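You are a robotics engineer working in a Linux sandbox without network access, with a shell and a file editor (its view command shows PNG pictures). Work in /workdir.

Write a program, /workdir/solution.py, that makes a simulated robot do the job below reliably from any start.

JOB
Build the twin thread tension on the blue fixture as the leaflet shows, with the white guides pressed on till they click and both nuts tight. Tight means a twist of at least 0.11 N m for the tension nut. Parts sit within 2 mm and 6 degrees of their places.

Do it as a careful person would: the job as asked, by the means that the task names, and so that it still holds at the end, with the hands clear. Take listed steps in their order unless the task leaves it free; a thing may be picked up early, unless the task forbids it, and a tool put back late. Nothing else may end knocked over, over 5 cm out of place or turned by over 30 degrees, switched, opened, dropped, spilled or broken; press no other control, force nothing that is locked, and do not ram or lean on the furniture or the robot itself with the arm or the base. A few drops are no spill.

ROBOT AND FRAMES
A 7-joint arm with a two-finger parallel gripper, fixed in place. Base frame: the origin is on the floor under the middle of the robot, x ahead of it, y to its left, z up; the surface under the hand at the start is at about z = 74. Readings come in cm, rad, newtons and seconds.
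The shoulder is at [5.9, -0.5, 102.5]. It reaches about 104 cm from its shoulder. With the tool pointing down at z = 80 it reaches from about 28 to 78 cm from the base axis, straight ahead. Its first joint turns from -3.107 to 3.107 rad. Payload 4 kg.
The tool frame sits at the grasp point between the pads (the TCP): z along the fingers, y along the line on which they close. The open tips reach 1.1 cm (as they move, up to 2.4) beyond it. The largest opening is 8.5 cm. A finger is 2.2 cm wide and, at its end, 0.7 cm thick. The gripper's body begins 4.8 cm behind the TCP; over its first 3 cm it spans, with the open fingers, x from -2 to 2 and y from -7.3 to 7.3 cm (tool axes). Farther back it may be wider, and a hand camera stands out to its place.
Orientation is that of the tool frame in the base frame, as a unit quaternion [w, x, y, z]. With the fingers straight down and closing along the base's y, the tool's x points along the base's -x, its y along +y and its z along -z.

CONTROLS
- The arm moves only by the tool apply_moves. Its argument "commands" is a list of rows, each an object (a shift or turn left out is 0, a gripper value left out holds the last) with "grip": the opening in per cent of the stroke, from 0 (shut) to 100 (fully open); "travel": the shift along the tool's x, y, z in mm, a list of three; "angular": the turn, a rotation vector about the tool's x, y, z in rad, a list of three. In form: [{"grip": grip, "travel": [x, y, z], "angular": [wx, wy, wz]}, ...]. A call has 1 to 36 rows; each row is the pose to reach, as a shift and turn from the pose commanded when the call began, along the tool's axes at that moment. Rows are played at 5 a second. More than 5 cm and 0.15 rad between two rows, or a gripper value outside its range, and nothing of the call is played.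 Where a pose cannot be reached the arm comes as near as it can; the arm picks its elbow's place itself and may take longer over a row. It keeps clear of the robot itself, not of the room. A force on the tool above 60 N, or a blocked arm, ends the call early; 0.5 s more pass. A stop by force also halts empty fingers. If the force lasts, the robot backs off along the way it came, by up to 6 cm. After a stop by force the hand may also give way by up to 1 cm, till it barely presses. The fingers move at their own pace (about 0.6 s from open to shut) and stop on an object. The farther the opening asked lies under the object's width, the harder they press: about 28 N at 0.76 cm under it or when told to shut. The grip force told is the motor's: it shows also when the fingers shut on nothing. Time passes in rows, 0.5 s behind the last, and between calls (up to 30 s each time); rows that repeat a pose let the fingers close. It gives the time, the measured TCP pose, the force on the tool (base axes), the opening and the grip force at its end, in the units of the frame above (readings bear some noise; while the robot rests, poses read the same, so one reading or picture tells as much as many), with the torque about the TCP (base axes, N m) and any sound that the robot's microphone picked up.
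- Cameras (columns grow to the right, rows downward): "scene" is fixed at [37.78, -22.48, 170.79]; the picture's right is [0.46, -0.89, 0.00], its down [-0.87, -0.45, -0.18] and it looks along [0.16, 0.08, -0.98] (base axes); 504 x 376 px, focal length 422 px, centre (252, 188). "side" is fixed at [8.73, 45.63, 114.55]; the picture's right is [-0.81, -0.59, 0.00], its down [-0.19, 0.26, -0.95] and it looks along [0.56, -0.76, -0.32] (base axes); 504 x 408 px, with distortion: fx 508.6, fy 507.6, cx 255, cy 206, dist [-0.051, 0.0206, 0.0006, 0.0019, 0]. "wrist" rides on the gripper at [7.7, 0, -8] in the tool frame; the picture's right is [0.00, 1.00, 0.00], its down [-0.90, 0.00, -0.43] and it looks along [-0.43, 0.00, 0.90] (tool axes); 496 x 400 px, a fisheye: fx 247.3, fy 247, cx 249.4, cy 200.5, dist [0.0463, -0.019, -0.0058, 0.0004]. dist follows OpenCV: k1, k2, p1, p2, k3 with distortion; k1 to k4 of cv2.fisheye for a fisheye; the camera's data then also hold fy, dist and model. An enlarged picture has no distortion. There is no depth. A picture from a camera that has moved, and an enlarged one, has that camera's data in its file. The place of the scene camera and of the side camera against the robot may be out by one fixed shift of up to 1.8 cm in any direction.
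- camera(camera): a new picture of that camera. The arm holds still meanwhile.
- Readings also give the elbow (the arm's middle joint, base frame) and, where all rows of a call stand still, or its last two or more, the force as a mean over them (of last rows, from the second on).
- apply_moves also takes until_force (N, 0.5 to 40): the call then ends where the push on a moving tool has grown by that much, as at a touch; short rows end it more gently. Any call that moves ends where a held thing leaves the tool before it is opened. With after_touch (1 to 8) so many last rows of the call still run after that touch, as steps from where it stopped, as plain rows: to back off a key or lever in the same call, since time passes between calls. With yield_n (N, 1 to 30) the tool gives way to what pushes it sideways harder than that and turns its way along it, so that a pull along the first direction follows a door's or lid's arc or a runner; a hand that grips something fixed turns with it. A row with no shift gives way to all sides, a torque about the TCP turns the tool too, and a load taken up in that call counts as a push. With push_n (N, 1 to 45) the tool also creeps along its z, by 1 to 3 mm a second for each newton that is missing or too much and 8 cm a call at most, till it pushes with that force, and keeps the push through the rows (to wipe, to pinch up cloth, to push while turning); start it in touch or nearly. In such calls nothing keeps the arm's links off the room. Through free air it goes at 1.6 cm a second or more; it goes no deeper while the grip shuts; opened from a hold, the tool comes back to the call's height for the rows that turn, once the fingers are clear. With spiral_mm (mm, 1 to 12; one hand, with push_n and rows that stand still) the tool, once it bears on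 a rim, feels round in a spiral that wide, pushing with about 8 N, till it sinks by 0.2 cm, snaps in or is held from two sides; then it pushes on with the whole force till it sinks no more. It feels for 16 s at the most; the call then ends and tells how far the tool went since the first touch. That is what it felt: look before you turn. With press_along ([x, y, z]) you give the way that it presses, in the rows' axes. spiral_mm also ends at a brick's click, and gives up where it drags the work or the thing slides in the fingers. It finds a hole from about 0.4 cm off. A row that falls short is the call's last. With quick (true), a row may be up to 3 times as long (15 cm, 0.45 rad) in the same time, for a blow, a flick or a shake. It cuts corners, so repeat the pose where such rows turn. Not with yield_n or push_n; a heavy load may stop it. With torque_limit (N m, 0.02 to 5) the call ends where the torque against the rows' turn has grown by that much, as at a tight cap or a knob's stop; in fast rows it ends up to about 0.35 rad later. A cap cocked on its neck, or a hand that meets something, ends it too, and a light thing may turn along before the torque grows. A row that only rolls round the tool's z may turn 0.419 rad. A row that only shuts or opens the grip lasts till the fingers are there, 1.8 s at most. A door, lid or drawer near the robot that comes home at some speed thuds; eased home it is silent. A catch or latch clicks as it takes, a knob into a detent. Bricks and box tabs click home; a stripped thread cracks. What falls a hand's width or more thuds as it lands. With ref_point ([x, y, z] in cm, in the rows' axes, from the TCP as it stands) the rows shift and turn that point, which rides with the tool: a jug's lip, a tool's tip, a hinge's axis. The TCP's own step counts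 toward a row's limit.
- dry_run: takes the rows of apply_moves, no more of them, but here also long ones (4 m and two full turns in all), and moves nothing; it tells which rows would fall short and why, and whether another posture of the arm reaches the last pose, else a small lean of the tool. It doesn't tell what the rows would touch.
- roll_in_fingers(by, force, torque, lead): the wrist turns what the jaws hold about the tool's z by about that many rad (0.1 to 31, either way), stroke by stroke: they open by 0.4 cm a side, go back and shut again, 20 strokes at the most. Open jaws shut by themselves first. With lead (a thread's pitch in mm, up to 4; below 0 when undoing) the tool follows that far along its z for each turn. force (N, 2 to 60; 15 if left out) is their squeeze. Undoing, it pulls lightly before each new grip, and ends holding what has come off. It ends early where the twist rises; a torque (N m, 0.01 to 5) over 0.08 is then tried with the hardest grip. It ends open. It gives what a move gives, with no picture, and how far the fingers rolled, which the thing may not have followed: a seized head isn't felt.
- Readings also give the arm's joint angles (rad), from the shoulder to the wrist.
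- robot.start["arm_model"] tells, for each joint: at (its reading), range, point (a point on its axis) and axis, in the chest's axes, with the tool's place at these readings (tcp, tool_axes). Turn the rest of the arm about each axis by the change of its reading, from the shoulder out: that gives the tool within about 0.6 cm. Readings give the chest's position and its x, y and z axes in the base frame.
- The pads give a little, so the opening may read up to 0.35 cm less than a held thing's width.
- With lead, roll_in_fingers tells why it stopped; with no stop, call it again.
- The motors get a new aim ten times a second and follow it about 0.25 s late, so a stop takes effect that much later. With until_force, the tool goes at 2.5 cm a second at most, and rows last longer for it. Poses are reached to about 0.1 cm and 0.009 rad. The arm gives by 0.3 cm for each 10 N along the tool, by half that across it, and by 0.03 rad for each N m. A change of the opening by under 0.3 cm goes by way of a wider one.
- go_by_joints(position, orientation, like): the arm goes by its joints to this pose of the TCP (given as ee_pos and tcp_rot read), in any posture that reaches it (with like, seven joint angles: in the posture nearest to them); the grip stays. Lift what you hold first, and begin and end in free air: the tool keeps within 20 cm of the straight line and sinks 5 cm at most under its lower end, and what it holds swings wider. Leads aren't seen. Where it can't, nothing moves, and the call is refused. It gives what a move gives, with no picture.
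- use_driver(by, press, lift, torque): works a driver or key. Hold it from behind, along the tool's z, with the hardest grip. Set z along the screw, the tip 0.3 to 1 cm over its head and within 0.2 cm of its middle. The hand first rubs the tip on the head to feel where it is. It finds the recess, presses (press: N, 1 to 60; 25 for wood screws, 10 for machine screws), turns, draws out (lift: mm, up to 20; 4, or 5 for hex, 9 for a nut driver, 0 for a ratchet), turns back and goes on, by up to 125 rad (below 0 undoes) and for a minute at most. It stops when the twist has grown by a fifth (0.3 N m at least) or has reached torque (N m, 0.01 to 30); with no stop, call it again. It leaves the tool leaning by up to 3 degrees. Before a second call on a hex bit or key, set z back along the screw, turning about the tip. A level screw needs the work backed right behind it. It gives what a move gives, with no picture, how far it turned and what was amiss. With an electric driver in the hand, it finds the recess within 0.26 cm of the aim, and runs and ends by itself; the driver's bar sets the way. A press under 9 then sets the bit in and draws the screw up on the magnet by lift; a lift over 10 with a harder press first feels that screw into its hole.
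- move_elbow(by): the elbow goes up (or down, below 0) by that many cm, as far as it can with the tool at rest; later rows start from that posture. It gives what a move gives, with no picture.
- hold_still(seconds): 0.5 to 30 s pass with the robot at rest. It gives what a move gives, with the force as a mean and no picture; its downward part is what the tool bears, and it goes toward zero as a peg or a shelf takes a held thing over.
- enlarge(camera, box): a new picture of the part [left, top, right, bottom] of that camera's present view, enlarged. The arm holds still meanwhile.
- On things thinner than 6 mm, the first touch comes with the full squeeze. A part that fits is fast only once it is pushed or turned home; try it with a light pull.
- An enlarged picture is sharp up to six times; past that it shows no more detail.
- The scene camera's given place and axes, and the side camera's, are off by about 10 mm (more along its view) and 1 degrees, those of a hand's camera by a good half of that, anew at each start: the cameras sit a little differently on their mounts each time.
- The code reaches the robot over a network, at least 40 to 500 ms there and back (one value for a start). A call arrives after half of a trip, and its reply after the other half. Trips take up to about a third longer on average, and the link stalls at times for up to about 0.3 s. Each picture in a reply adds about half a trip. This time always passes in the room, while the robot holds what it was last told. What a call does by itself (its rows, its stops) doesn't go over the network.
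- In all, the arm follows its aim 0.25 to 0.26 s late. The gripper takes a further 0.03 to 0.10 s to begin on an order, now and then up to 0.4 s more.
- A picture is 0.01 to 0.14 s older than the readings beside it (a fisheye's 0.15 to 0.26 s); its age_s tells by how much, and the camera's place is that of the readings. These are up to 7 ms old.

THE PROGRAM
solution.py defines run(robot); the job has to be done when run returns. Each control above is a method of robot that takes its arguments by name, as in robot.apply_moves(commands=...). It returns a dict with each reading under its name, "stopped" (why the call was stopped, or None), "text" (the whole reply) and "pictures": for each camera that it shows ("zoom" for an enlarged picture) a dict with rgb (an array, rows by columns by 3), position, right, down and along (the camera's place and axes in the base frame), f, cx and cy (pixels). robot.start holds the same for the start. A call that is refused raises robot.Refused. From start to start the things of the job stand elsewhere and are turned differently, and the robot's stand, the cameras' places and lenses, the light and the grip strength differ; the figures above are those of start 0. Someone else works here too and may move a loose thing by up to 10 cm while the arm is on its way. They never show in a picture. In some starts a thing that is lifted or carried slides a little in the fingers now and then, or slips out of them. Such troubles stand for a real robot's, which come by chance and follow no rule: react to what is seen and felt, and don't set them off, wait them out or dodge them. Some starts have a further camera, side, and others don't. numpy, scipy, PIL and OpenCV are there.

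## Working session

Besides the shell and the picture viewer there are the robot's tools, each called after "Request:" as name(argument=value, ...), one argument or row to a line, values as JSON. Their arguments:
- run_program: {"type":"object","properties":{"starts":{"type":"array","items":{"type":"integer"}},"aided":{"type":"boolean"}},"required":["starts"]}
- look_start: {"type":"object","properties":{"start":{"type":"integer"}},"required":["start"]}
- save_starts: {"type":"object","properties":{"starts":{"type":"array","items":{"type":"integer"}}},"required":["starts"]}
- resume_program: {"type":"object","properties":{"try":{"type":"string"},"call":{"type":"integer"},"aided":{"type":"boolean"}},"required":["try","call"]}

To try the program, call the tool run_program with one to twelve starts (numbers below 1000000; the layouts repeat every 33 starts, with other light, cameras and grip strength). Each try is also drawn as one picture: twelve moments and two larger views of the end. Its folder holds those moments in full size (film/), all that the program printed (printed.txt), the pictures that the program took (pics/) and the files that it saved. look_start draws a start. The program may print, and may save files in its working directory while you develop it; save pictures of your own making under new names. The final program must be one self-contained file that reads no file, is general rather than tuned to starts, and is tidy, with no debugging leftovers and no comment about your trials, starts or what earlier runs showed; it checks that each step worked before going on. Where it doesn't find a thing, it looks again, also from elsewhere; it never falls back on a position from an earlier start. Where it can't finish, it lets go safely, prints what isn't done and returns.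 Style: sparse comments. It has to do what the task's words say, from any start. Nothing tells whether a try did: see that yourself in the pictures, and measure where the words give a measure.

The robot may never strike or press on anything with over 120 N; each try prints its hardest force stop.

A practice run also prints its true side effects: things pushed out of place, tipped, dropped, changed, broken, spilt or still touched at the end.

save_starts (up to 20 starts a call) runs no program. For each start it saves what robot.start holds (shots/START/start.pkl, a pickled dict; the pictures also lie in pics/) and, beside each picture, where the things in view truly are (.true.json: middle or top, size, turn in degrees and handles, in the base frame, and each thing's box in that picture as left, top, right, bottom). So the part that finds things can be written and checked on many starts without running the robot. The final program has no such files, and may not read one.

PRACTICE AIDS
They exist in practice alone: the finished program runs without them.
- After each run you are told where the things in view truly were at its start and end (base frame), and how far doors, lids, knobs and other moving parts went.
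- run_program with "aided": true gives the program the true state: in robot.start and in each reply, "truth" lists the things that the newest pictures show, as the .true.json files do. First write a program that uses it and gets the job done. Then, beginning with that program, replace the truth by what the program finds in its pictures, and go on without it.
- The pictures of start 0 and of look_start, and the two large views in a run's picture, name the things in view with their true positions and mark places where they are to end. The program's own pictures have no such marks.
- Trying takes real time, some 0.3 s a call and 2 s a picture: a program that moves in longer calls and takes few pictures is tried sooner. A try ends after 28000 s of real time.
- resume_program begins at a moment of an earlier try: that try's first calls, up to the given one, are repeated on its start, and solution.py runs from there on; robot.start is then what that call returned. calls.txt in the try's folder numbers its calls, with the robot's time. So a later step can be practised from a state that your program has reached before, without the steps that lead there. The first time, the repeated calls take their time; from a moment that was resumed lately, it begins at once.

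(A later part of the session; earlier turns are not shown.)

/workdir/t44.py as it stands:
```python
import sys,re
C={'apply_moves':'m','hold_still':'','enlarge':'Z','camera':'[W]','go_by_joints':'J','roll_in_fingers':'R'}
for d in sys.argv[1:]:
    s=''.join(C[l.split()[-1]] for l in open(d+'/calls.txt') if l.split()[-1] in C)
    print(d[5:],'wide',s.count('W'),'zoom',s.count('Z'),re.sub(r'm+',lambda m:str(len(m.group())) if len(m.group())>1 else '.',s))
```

```bash
cd /workdir && ls -dt runs/* | head -24; d=$(ls -dt runs/*990* | head -1); echo $d; ls $d; ls $d/pics | head -80; python3 t44.py $(ls -dt runs/* | head -12)
```

```text
runs/023_start993
runs/023_start1001
runs/023_start995
runs/023_start991
runs/023_start994
runs/023_start998
runs/023_start999
runs/023_start990
runs/023_start997
runs/023_start992
runs/023_start996
runs/023_start1000
runs/022_start30
runs/022_start26
runs/022_start32
runs/022_start25
runs/022_start24
runs/022_start27
runs/022_start23
runs/022_start28
runs/022_start31
runs/022_start29
runs/021_start55
runs/021_start45
runs/023_start990
calls.txt
film
film.png
pics
printed.txt
solution.py
000_scene.json
000_scene.png
000_side.json
000_side.png
000_wrist.json
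000_wrist.png
003_wrist.json
003_wrist.png
007_zoom.json
007_zoom.png
010_zoom.json
010_zoom.png
014_zoom.json
014_zoom.png
017_zoom.json
017_zoom.png
021_zoom.json
021_zoom.png
024_zoom.json
024_zoom.png
028_zoom.json
028_zoom.png
031_zoom.json
031_zoom.png
035_zoom.json
035_zoom.png
039_wrist.json
039_wrist.png
041_zoom.json
041_zoom.png
044_zoom.json
044_zoom.png
046_zoom.json
046_zoom.png
048_zoom.json
048_zoom.png
052_wrist.json
052_wrist.png
054_zoom.json
054_zoom.png
058_zoom.json
058_zoom.png
061_zoom.json
061_zoom.png
073_zoom.json
073_zoom.png
087_zoom.json
087_zoom.png
091_zoom.json
091_zoom.png
094_zoom.json
094_zoom.png
106_zoom.json
106_zoom.png
109_zoom.json
109_zoom.png
120_zoom.json
120_zoom.png
132_zoom.json
132_zoom.png
135_zoom.json
135_zoom.png
139_zoom.json
139_zoom.png
143_wrist.json
143_wrist.png
145_zoom.json
145_zoom.png
148_zoom.json
148_zoom.png
152_zoom.json
152_zoom.png
163_zoom.json
163_zoom.png
175_zoom.json
175_zoom.png
178_zoom.json
178_zoom.png
187_zoom.json
187_zoom.png
023_start993 wide 4 zoom 78 J[W].Z.Z.Z.Z.Z.Z.Z.Z.Z.[W]ZZZZZ.[W]Z.Z.Z8Z.Z.[W]ZZZZ.Z.Z7Z7Z.Z.Z6Z8Z.Z.Z7Z12Z.Z6Z8Z.Z6Z7Z.Z5Z5Z9Z.Z6Z8Z.Z6Z7Z.Z6Z7Z.Z6Z8Z.Z7Z11Z.Z6Z7Z.Z7Z8Z.Z6Z8Z.Z6Z8Z.Z6Z4RRRR.J2Z.Z7Z4RRRR.J2Z.
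023_start1001 wide 3 zoom 71 J[W].Z.Z.Z.Z.Z.Z.Z.Z.Z.[W]ZZZZZZZ.[W]Z.Z.Z7Z12Z.Z.Z6Z8Z.Z.Z7Z8Z.Z7Z9Z.Z8Z8Z.Z7Z12Z.Z7Z8Z.Z7Z8Z.Z6Z7Z.Z7Z7Z.Z6Z10Z.Z7Z8Z.Z7Z9Z.Z7Z8Z.Z6Z7Z.Z6Z7RRRR.J2Z.Z6Z14RRRR.J2Z.
023_start995 wide 3 zoom 68 J[W].Z.Z.Z.Z.Z.Z.Z.Z.Z.[W]ZZZZ.[W]Z.Z.Z7Z7Z.Z.Z7Z11Z.Z.Z6Z11Z.Z7Z7Z.Z6Z8Z.Z5Z7Z.Z5Z9Z.Z6Z8Z.Z6Z8Z.Z8Z9Z.Z5Z6Z.Z6Z10Z.Z6Z8Z.Z6Z7Z.Z5Z8Z.Z5Z6RRRR.J2Z.Z6Z6RRRR.J2Z.
023_start991 wide 4 zoom 77 J[W].Z.Z.Z.Z.Z.Z.Z.Z.Z.[W]ZZZZ.[W]Z.Z.Z8Z.Z7Z7Z.Z.Z.[W]ZZZZZ.Z.Z6Z7Z.Z.Z6Z10Z.Z6Z7Z.Z7Z8Z.Z5Z10Z.Z7Z8Z.Z7Z8Z.Z6Z8Z.Z6Z7Z.Z7Z8Z.Z7Z11Z.Z6Z8Z.Z5Z7Z.Z7Z8Z.Z7Z7RRRR.J2Z.Z5Z9RRRR.J2Z.
023_start994 wide 3 zoom 69 J[W].Z.Z.Z.Z.Z.Z.Z.Z.Z.[W]ZZZZZ.[W]Z.Z.Z6Z7Z.Z.Z6Z7Z.Z.Z8Z7Z.Z5Z7Z.Z5Z7Z.Z5Z9Z.Z7Z8Z.Z5Z8Z.Z5Z7Z.Z6Z7Z.Z5Z8Z.Z6Z8Z.Z6Z10Z.Z6Z10Z.Z6Z11Z.Z6Z4RRRR.J2Z.Z5Z4RRRR.J2Z.
023_start998 wide 3 zoom 69 J[W].Z.Z.Z.Z.Z.Z.Z.Z.Z.[W]ZZZ.[W]ZZZ.Z.Z7Z12Z.Z.Z7Z7Z.Z.Z8Z8Z.Z6Z8Z.Z7Z8Z.Z6Z7Z.Z6Z9Z.Z6Z8Z.Z7Z7Z.Z6Z7Z.Z5Z9Z.Z6Z8Z.Z5Z7Z.Z6Z8Z.Z6Z8Z.Z6Z4RRRR.J2Z.Z5Z4RRRR.J2Z.
023_start999 wide 3 zoom 70 J[W].Z.Z.Z.Z.Z.Z.Z.Z.Z.[W]ZZZZZZ.[W]Z.Z.Z8Z7Z.Z.Z8Z11Z.Z.Z8Z10Z.Z7Z8Z.Z7Z7Z.Z6Z7Z.Z6Z7Z.Z6Z7Z.Z6Z8Z.Z9Z7Z.Z7Z9Z.Z6Z8Z.Z6Z9Z.Z6Z8Z.Z6Z7Z.Z6Z6RRRR.J2Z.Z7Z6RRRR.J2Z.
023_start990 wide 4 zoom 73 J[W].Z.Z.Z.Z.Z.Z.Z.Z.Z.[W]ZZZZ.[W]Z.Z.Z7Z9Z.Z.Z8Z.Z7Z8Z.Z.Z.[W]Z.Z.Z8Z8Z.Z6Z8Z.Z6Z8Z.Z7Z10Z.Z6Z10Z.Z6Z8Z.Z7Z8Z.Z6Z9Z.Z7Z7Z.Z7Z8Z.Z7Z9Z.Z7Z7Z.Z7Z10Z.Z7Z8RRRR.J2Z.Z6Z6RRRR.J2Z.
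023_start997 wide 3 zoom 68 J[W].Z.Z.Z.Z.Z.Z.Z.Z.Z.[W]ZZZZ.[W]Z.Z.Z6Z7Z.Z.Z7Z7Z.Z.Z6Z7Z.Z7Z7Z.Z7Z7Z.Z5Z7Z.Z5Z6Z.Z5Z7Z.Z5Z8Z.Z5Z7Z.Z6Z7Z.Z6Z10Z.Z5Z8Z.Z5Z7Z.Z5Z10Z.Z5Z4RRRR.J2Z.Z5Z9RRRR.J2Z.
023_start992 wide 3 zoom 68 J[W].Z.Z.Z.Z.Z.Z.Z.Z.Z.[W]ZZZZ.[W]Z.Z.Z7Z7Z.Z.Z9Z7Z.Z.Z7Z10Z.Z7Z7Z.Z7Z8Z.Z6Z7Z.Z6Z10Z.Z8Z7Z.Z8Z10Z.Z7Z8Z.Z6Z11Z.Z7Z8Z.Z7Z7Z.Z8Z8Z.Z7Z7Z.Z7Z12RRRR.J2Z.Z6Z10RRRR.J2Z.
023_start996 wide 3 zoom 69 J[W].Z.Z.Z.Z.Z.Z.Z.Z.Z.[W]ZZZ.[W]ZZZ.Z.Z7Z8Z.Z.Z7Z7Z.Z.Z9Z8Z.Z7Z7Z.Z6Z10Z.Z6Z7Z.Z6Z11Z.Z6Z8Z.Z7Z10Z.Z6Z8Z.Z6Z8Z.Z7Z9Z.Z6Z7Z.Z5Z8Z.Z7Z8Z.Z6Z5RRRR.J2Z.Z7Z6RRRR.J2Z.
023_start1000 wide 3 zoom 69 J[W].Z.Z.Z.Z.Z.Z.Z.Z.Z.[W]ZZZZZ.[W]Z.Z.Z6Z7Z.Z.Z6Z7Z.Z.Z7Z8Z.Z7Z7Z.Z6Z8Z.Z7Z7Z.Z7Z7Z.Z6Z7Z.Z7Z8Z.Z5Z7Z.Z6Z7Z.Z7Z9Z.Z7Z8Z.Z6Z9Z.Z5Z7Z.Z7Z4RRRR.J2Z.Z7Z4RRRR.J2Z.
```

```bash
cd /workdir && for s in 990 991 993; do d=runs/023_start$s; cmp $d/solution.py solution.py && echo same; cat $d/printed.txt; ls $d/pics/*.png | sed -n 17,42p | xargs -n1 basename | tr '\n' ' '; echo; done
cat > tmp/m9.py <<'E'
import glob,cv2,numpy as np,os
for s in (990,991,993):
    fs=sorted(glob.glob(f'runs/023_start{s}/pics/*.png'))
    w=[i for i,f in enumerate(fs) if 'wrist' in f]
    fs=fs[w[3]:w[3]+24]
    T=[]
    for f in fs:
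        im=cv2.resize(cv2.imread(f),(300,260))
        cv2.putText(im,os.path.basename(f)[:-4],(4,18),0,0.6,(0,255,255),2)
        T.append(im)
    cv2.imwrite(f'tmp/g{s}.png',np.vstack([np.hstack(T[i:i+6]) for i in range(0,24,6)]))
E
python3 tmp/m9.py
```

```text
same
The twin thread tension is built: the guides have clicked and both nuts are tight.
046_zoom.png 048_zoom.png 052_wrist.png 054_zoom.png 058_zoom.png 061_zoom.png 073_zoom.png 087_zoom.png 091_zoom.png 094_zoom.png 106_zoom.png 109_zoom.png 120_zoom.png 132_zoom.png 135_zoom.png 139_zoom.png 143_wrist.png 145_zoom.png 148_zoom.png 152_zoom.png 163_zoom.png 175_zoom.png 178_zoom.png 187_zoom.png 198_zoom.png 201_zoom.png 
same
The twin thread tension is built: the guides have clicked and both nuts are tight.
045_zoom.png 048_zoom.png 052_wrist.png 054_zoom.png 058_zoom.png 061_zoom.png 074_zoom.png 077_zoom.png 089_zoom.png 100_zoom.png 104_zoom.png 107_zoom.png 111_wrist.png 113_zoom.png 116_zoom.png 118_zoom.png 121_zoom.png 123_zoom.png 127_zoom.png 130_zoom.png 139_zoom.png 150_zoom.png 153_zoom.png 156_zoom.png 165_zoom.png 179_zoom.png 
same
The twin thread tension is built: the guides have clicked and both nuts are tight.
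048_zoom.png 051_zoom.png 054_zoom.png 058_wrist.png 060_zoom.png 064_zoom.png 068_zoom.png 081_zoom.png 084_zoom.png 088_wrist.png 090_zoom.png 093_zoom.png 095_zoom.png 098_zoom.png 101_zoom.png 105_zoom.png 116_zoom.png 126_zoom.png 130_zoom.png 133_zoom.png 142_zoom.png 154_zoom.png 157_zoom.png 160_zoom.png 171_zoom.png 186_zoom.png 
```

View /workdir/tmp/g990.png

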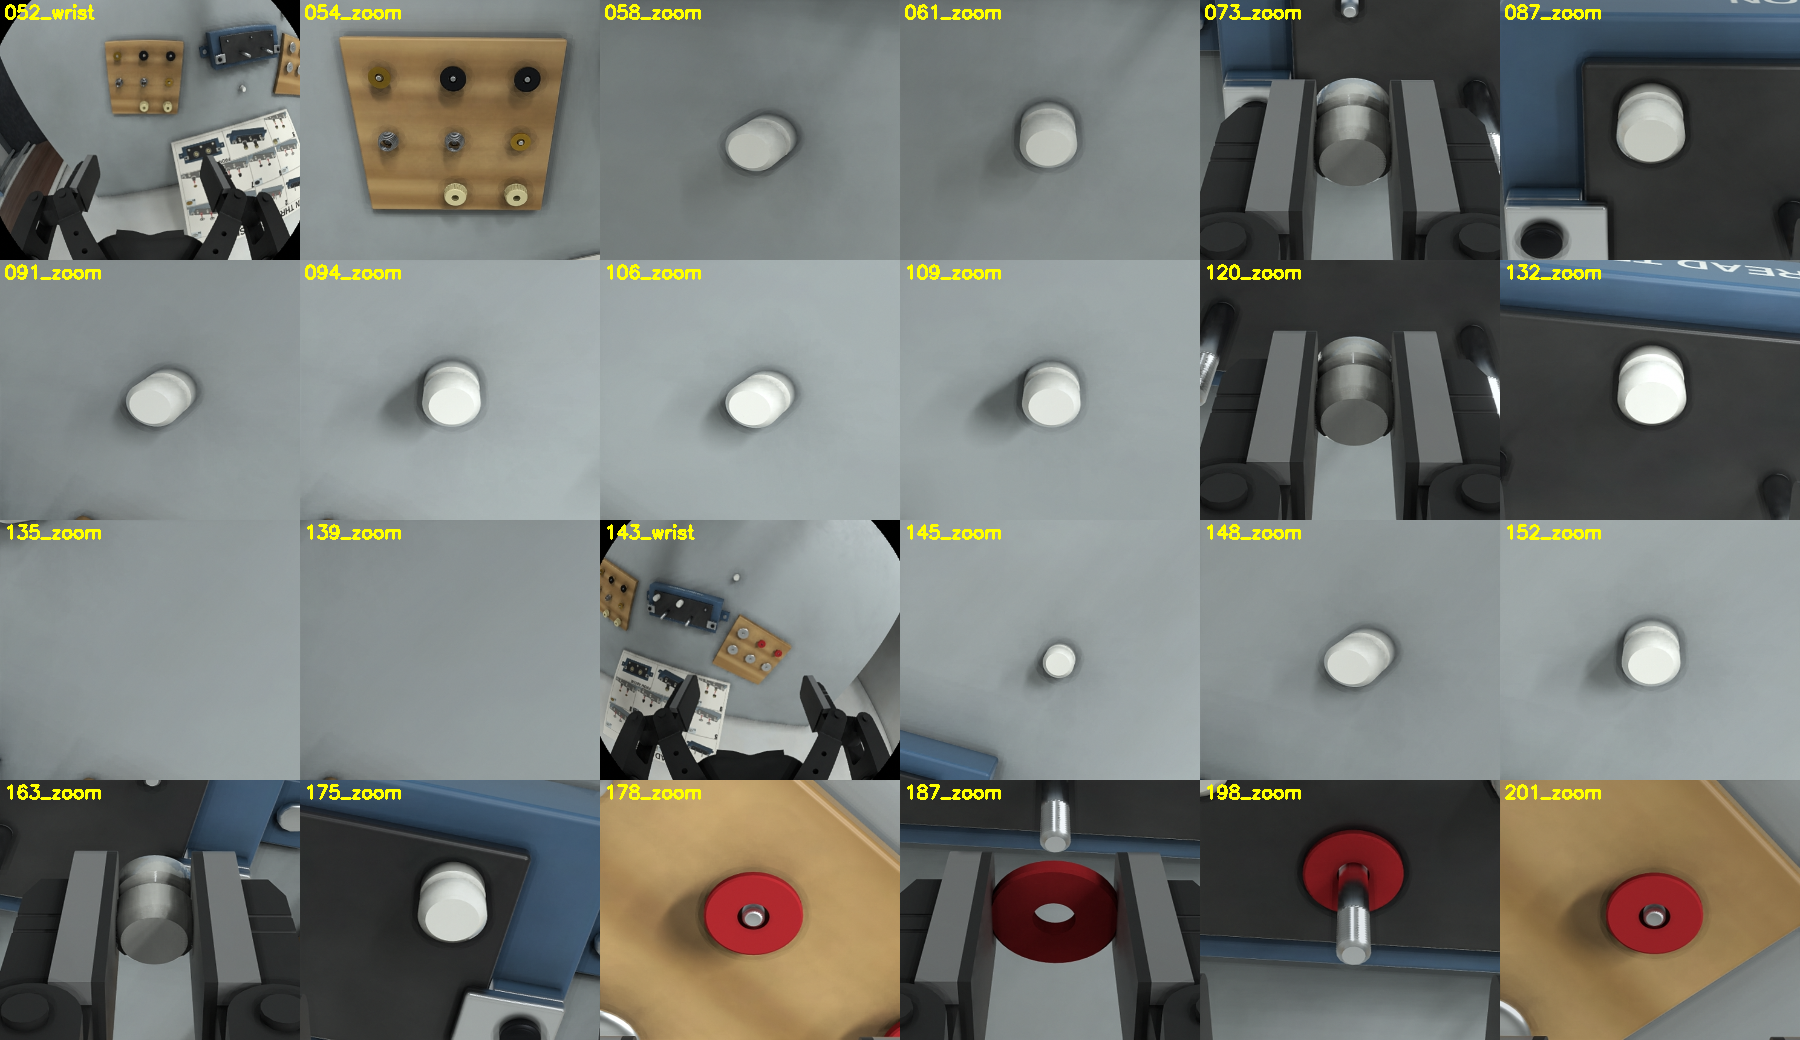

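View /workdir/tmp/g991.png

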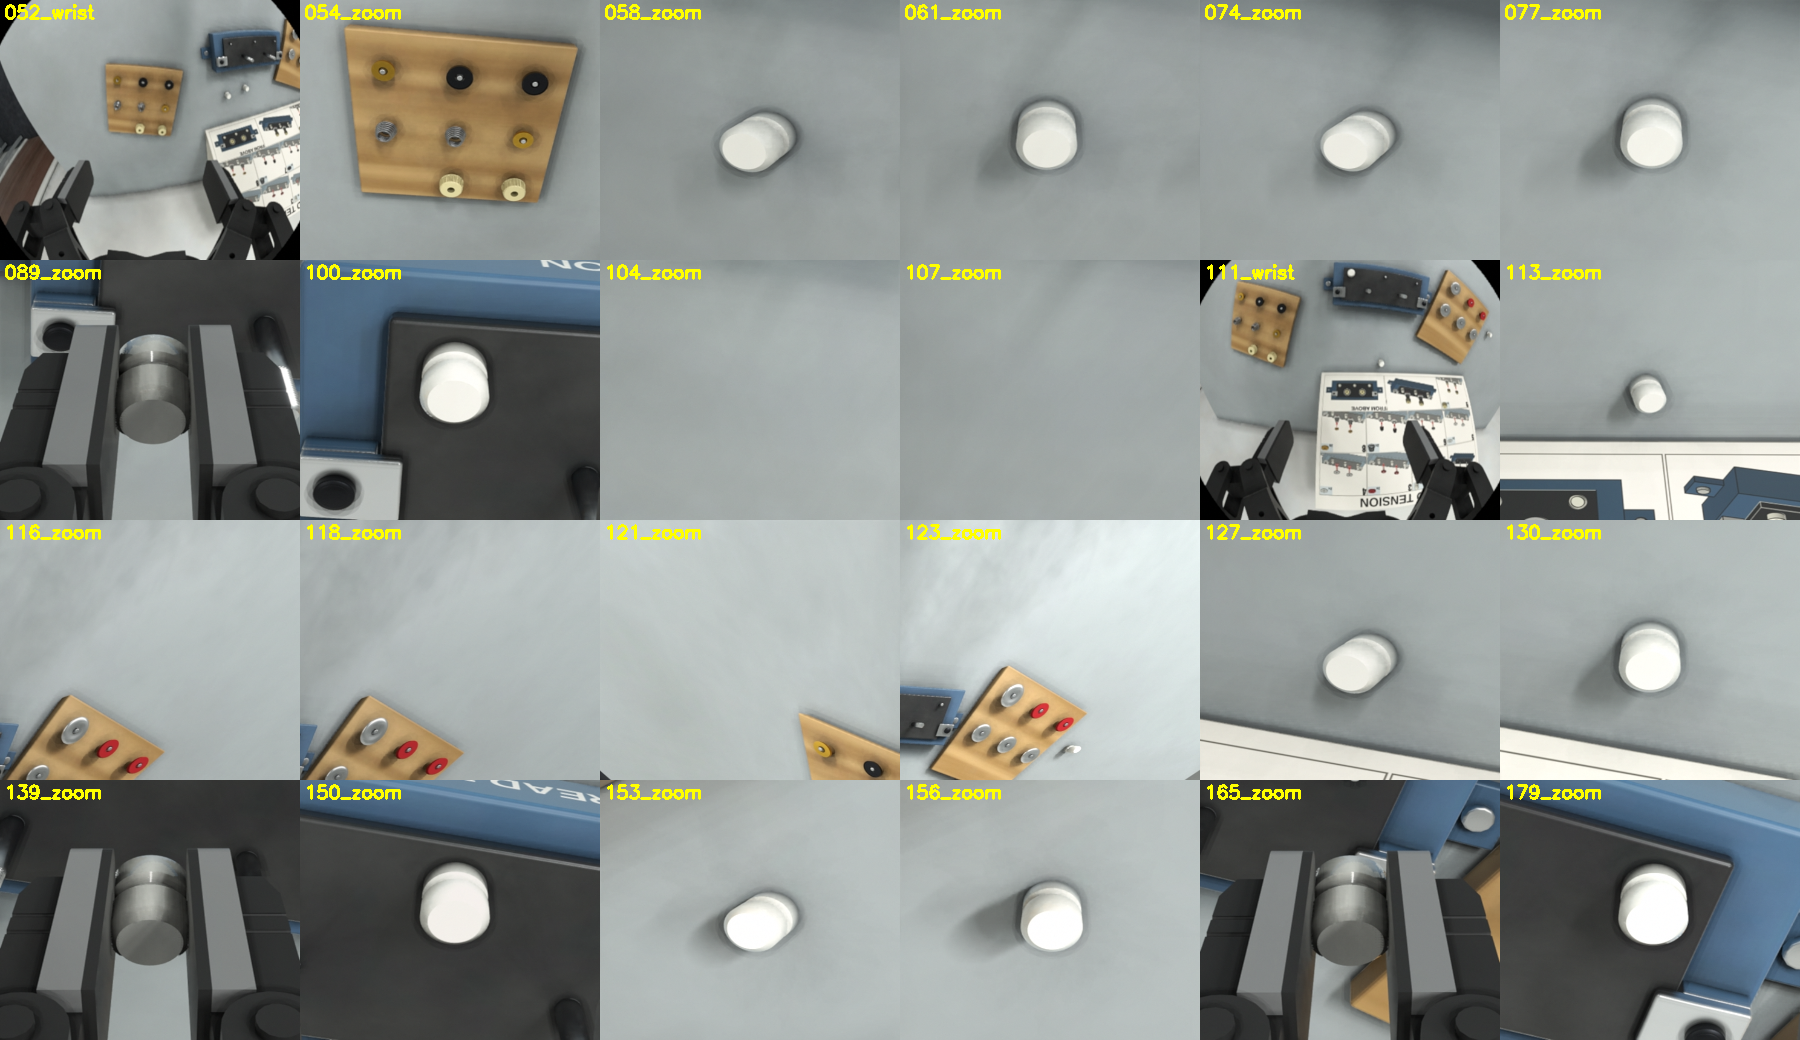

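View /workdir/tmp/g993.png

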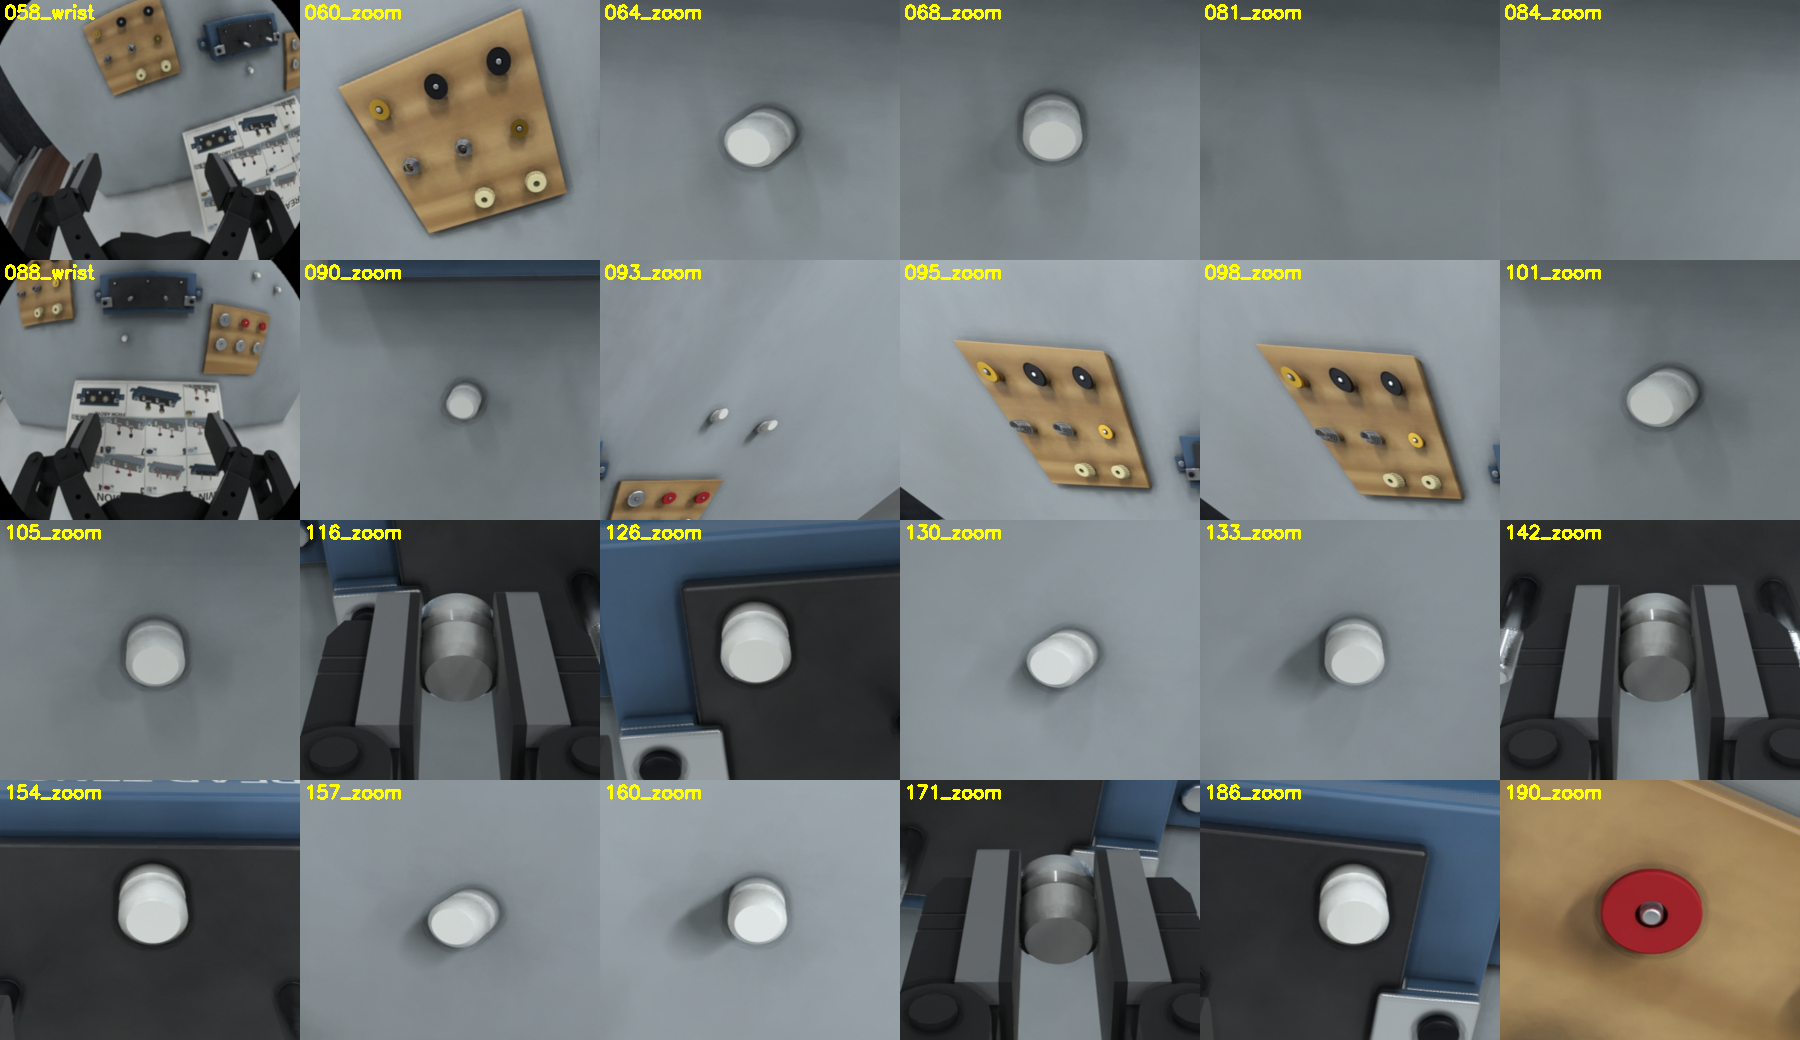

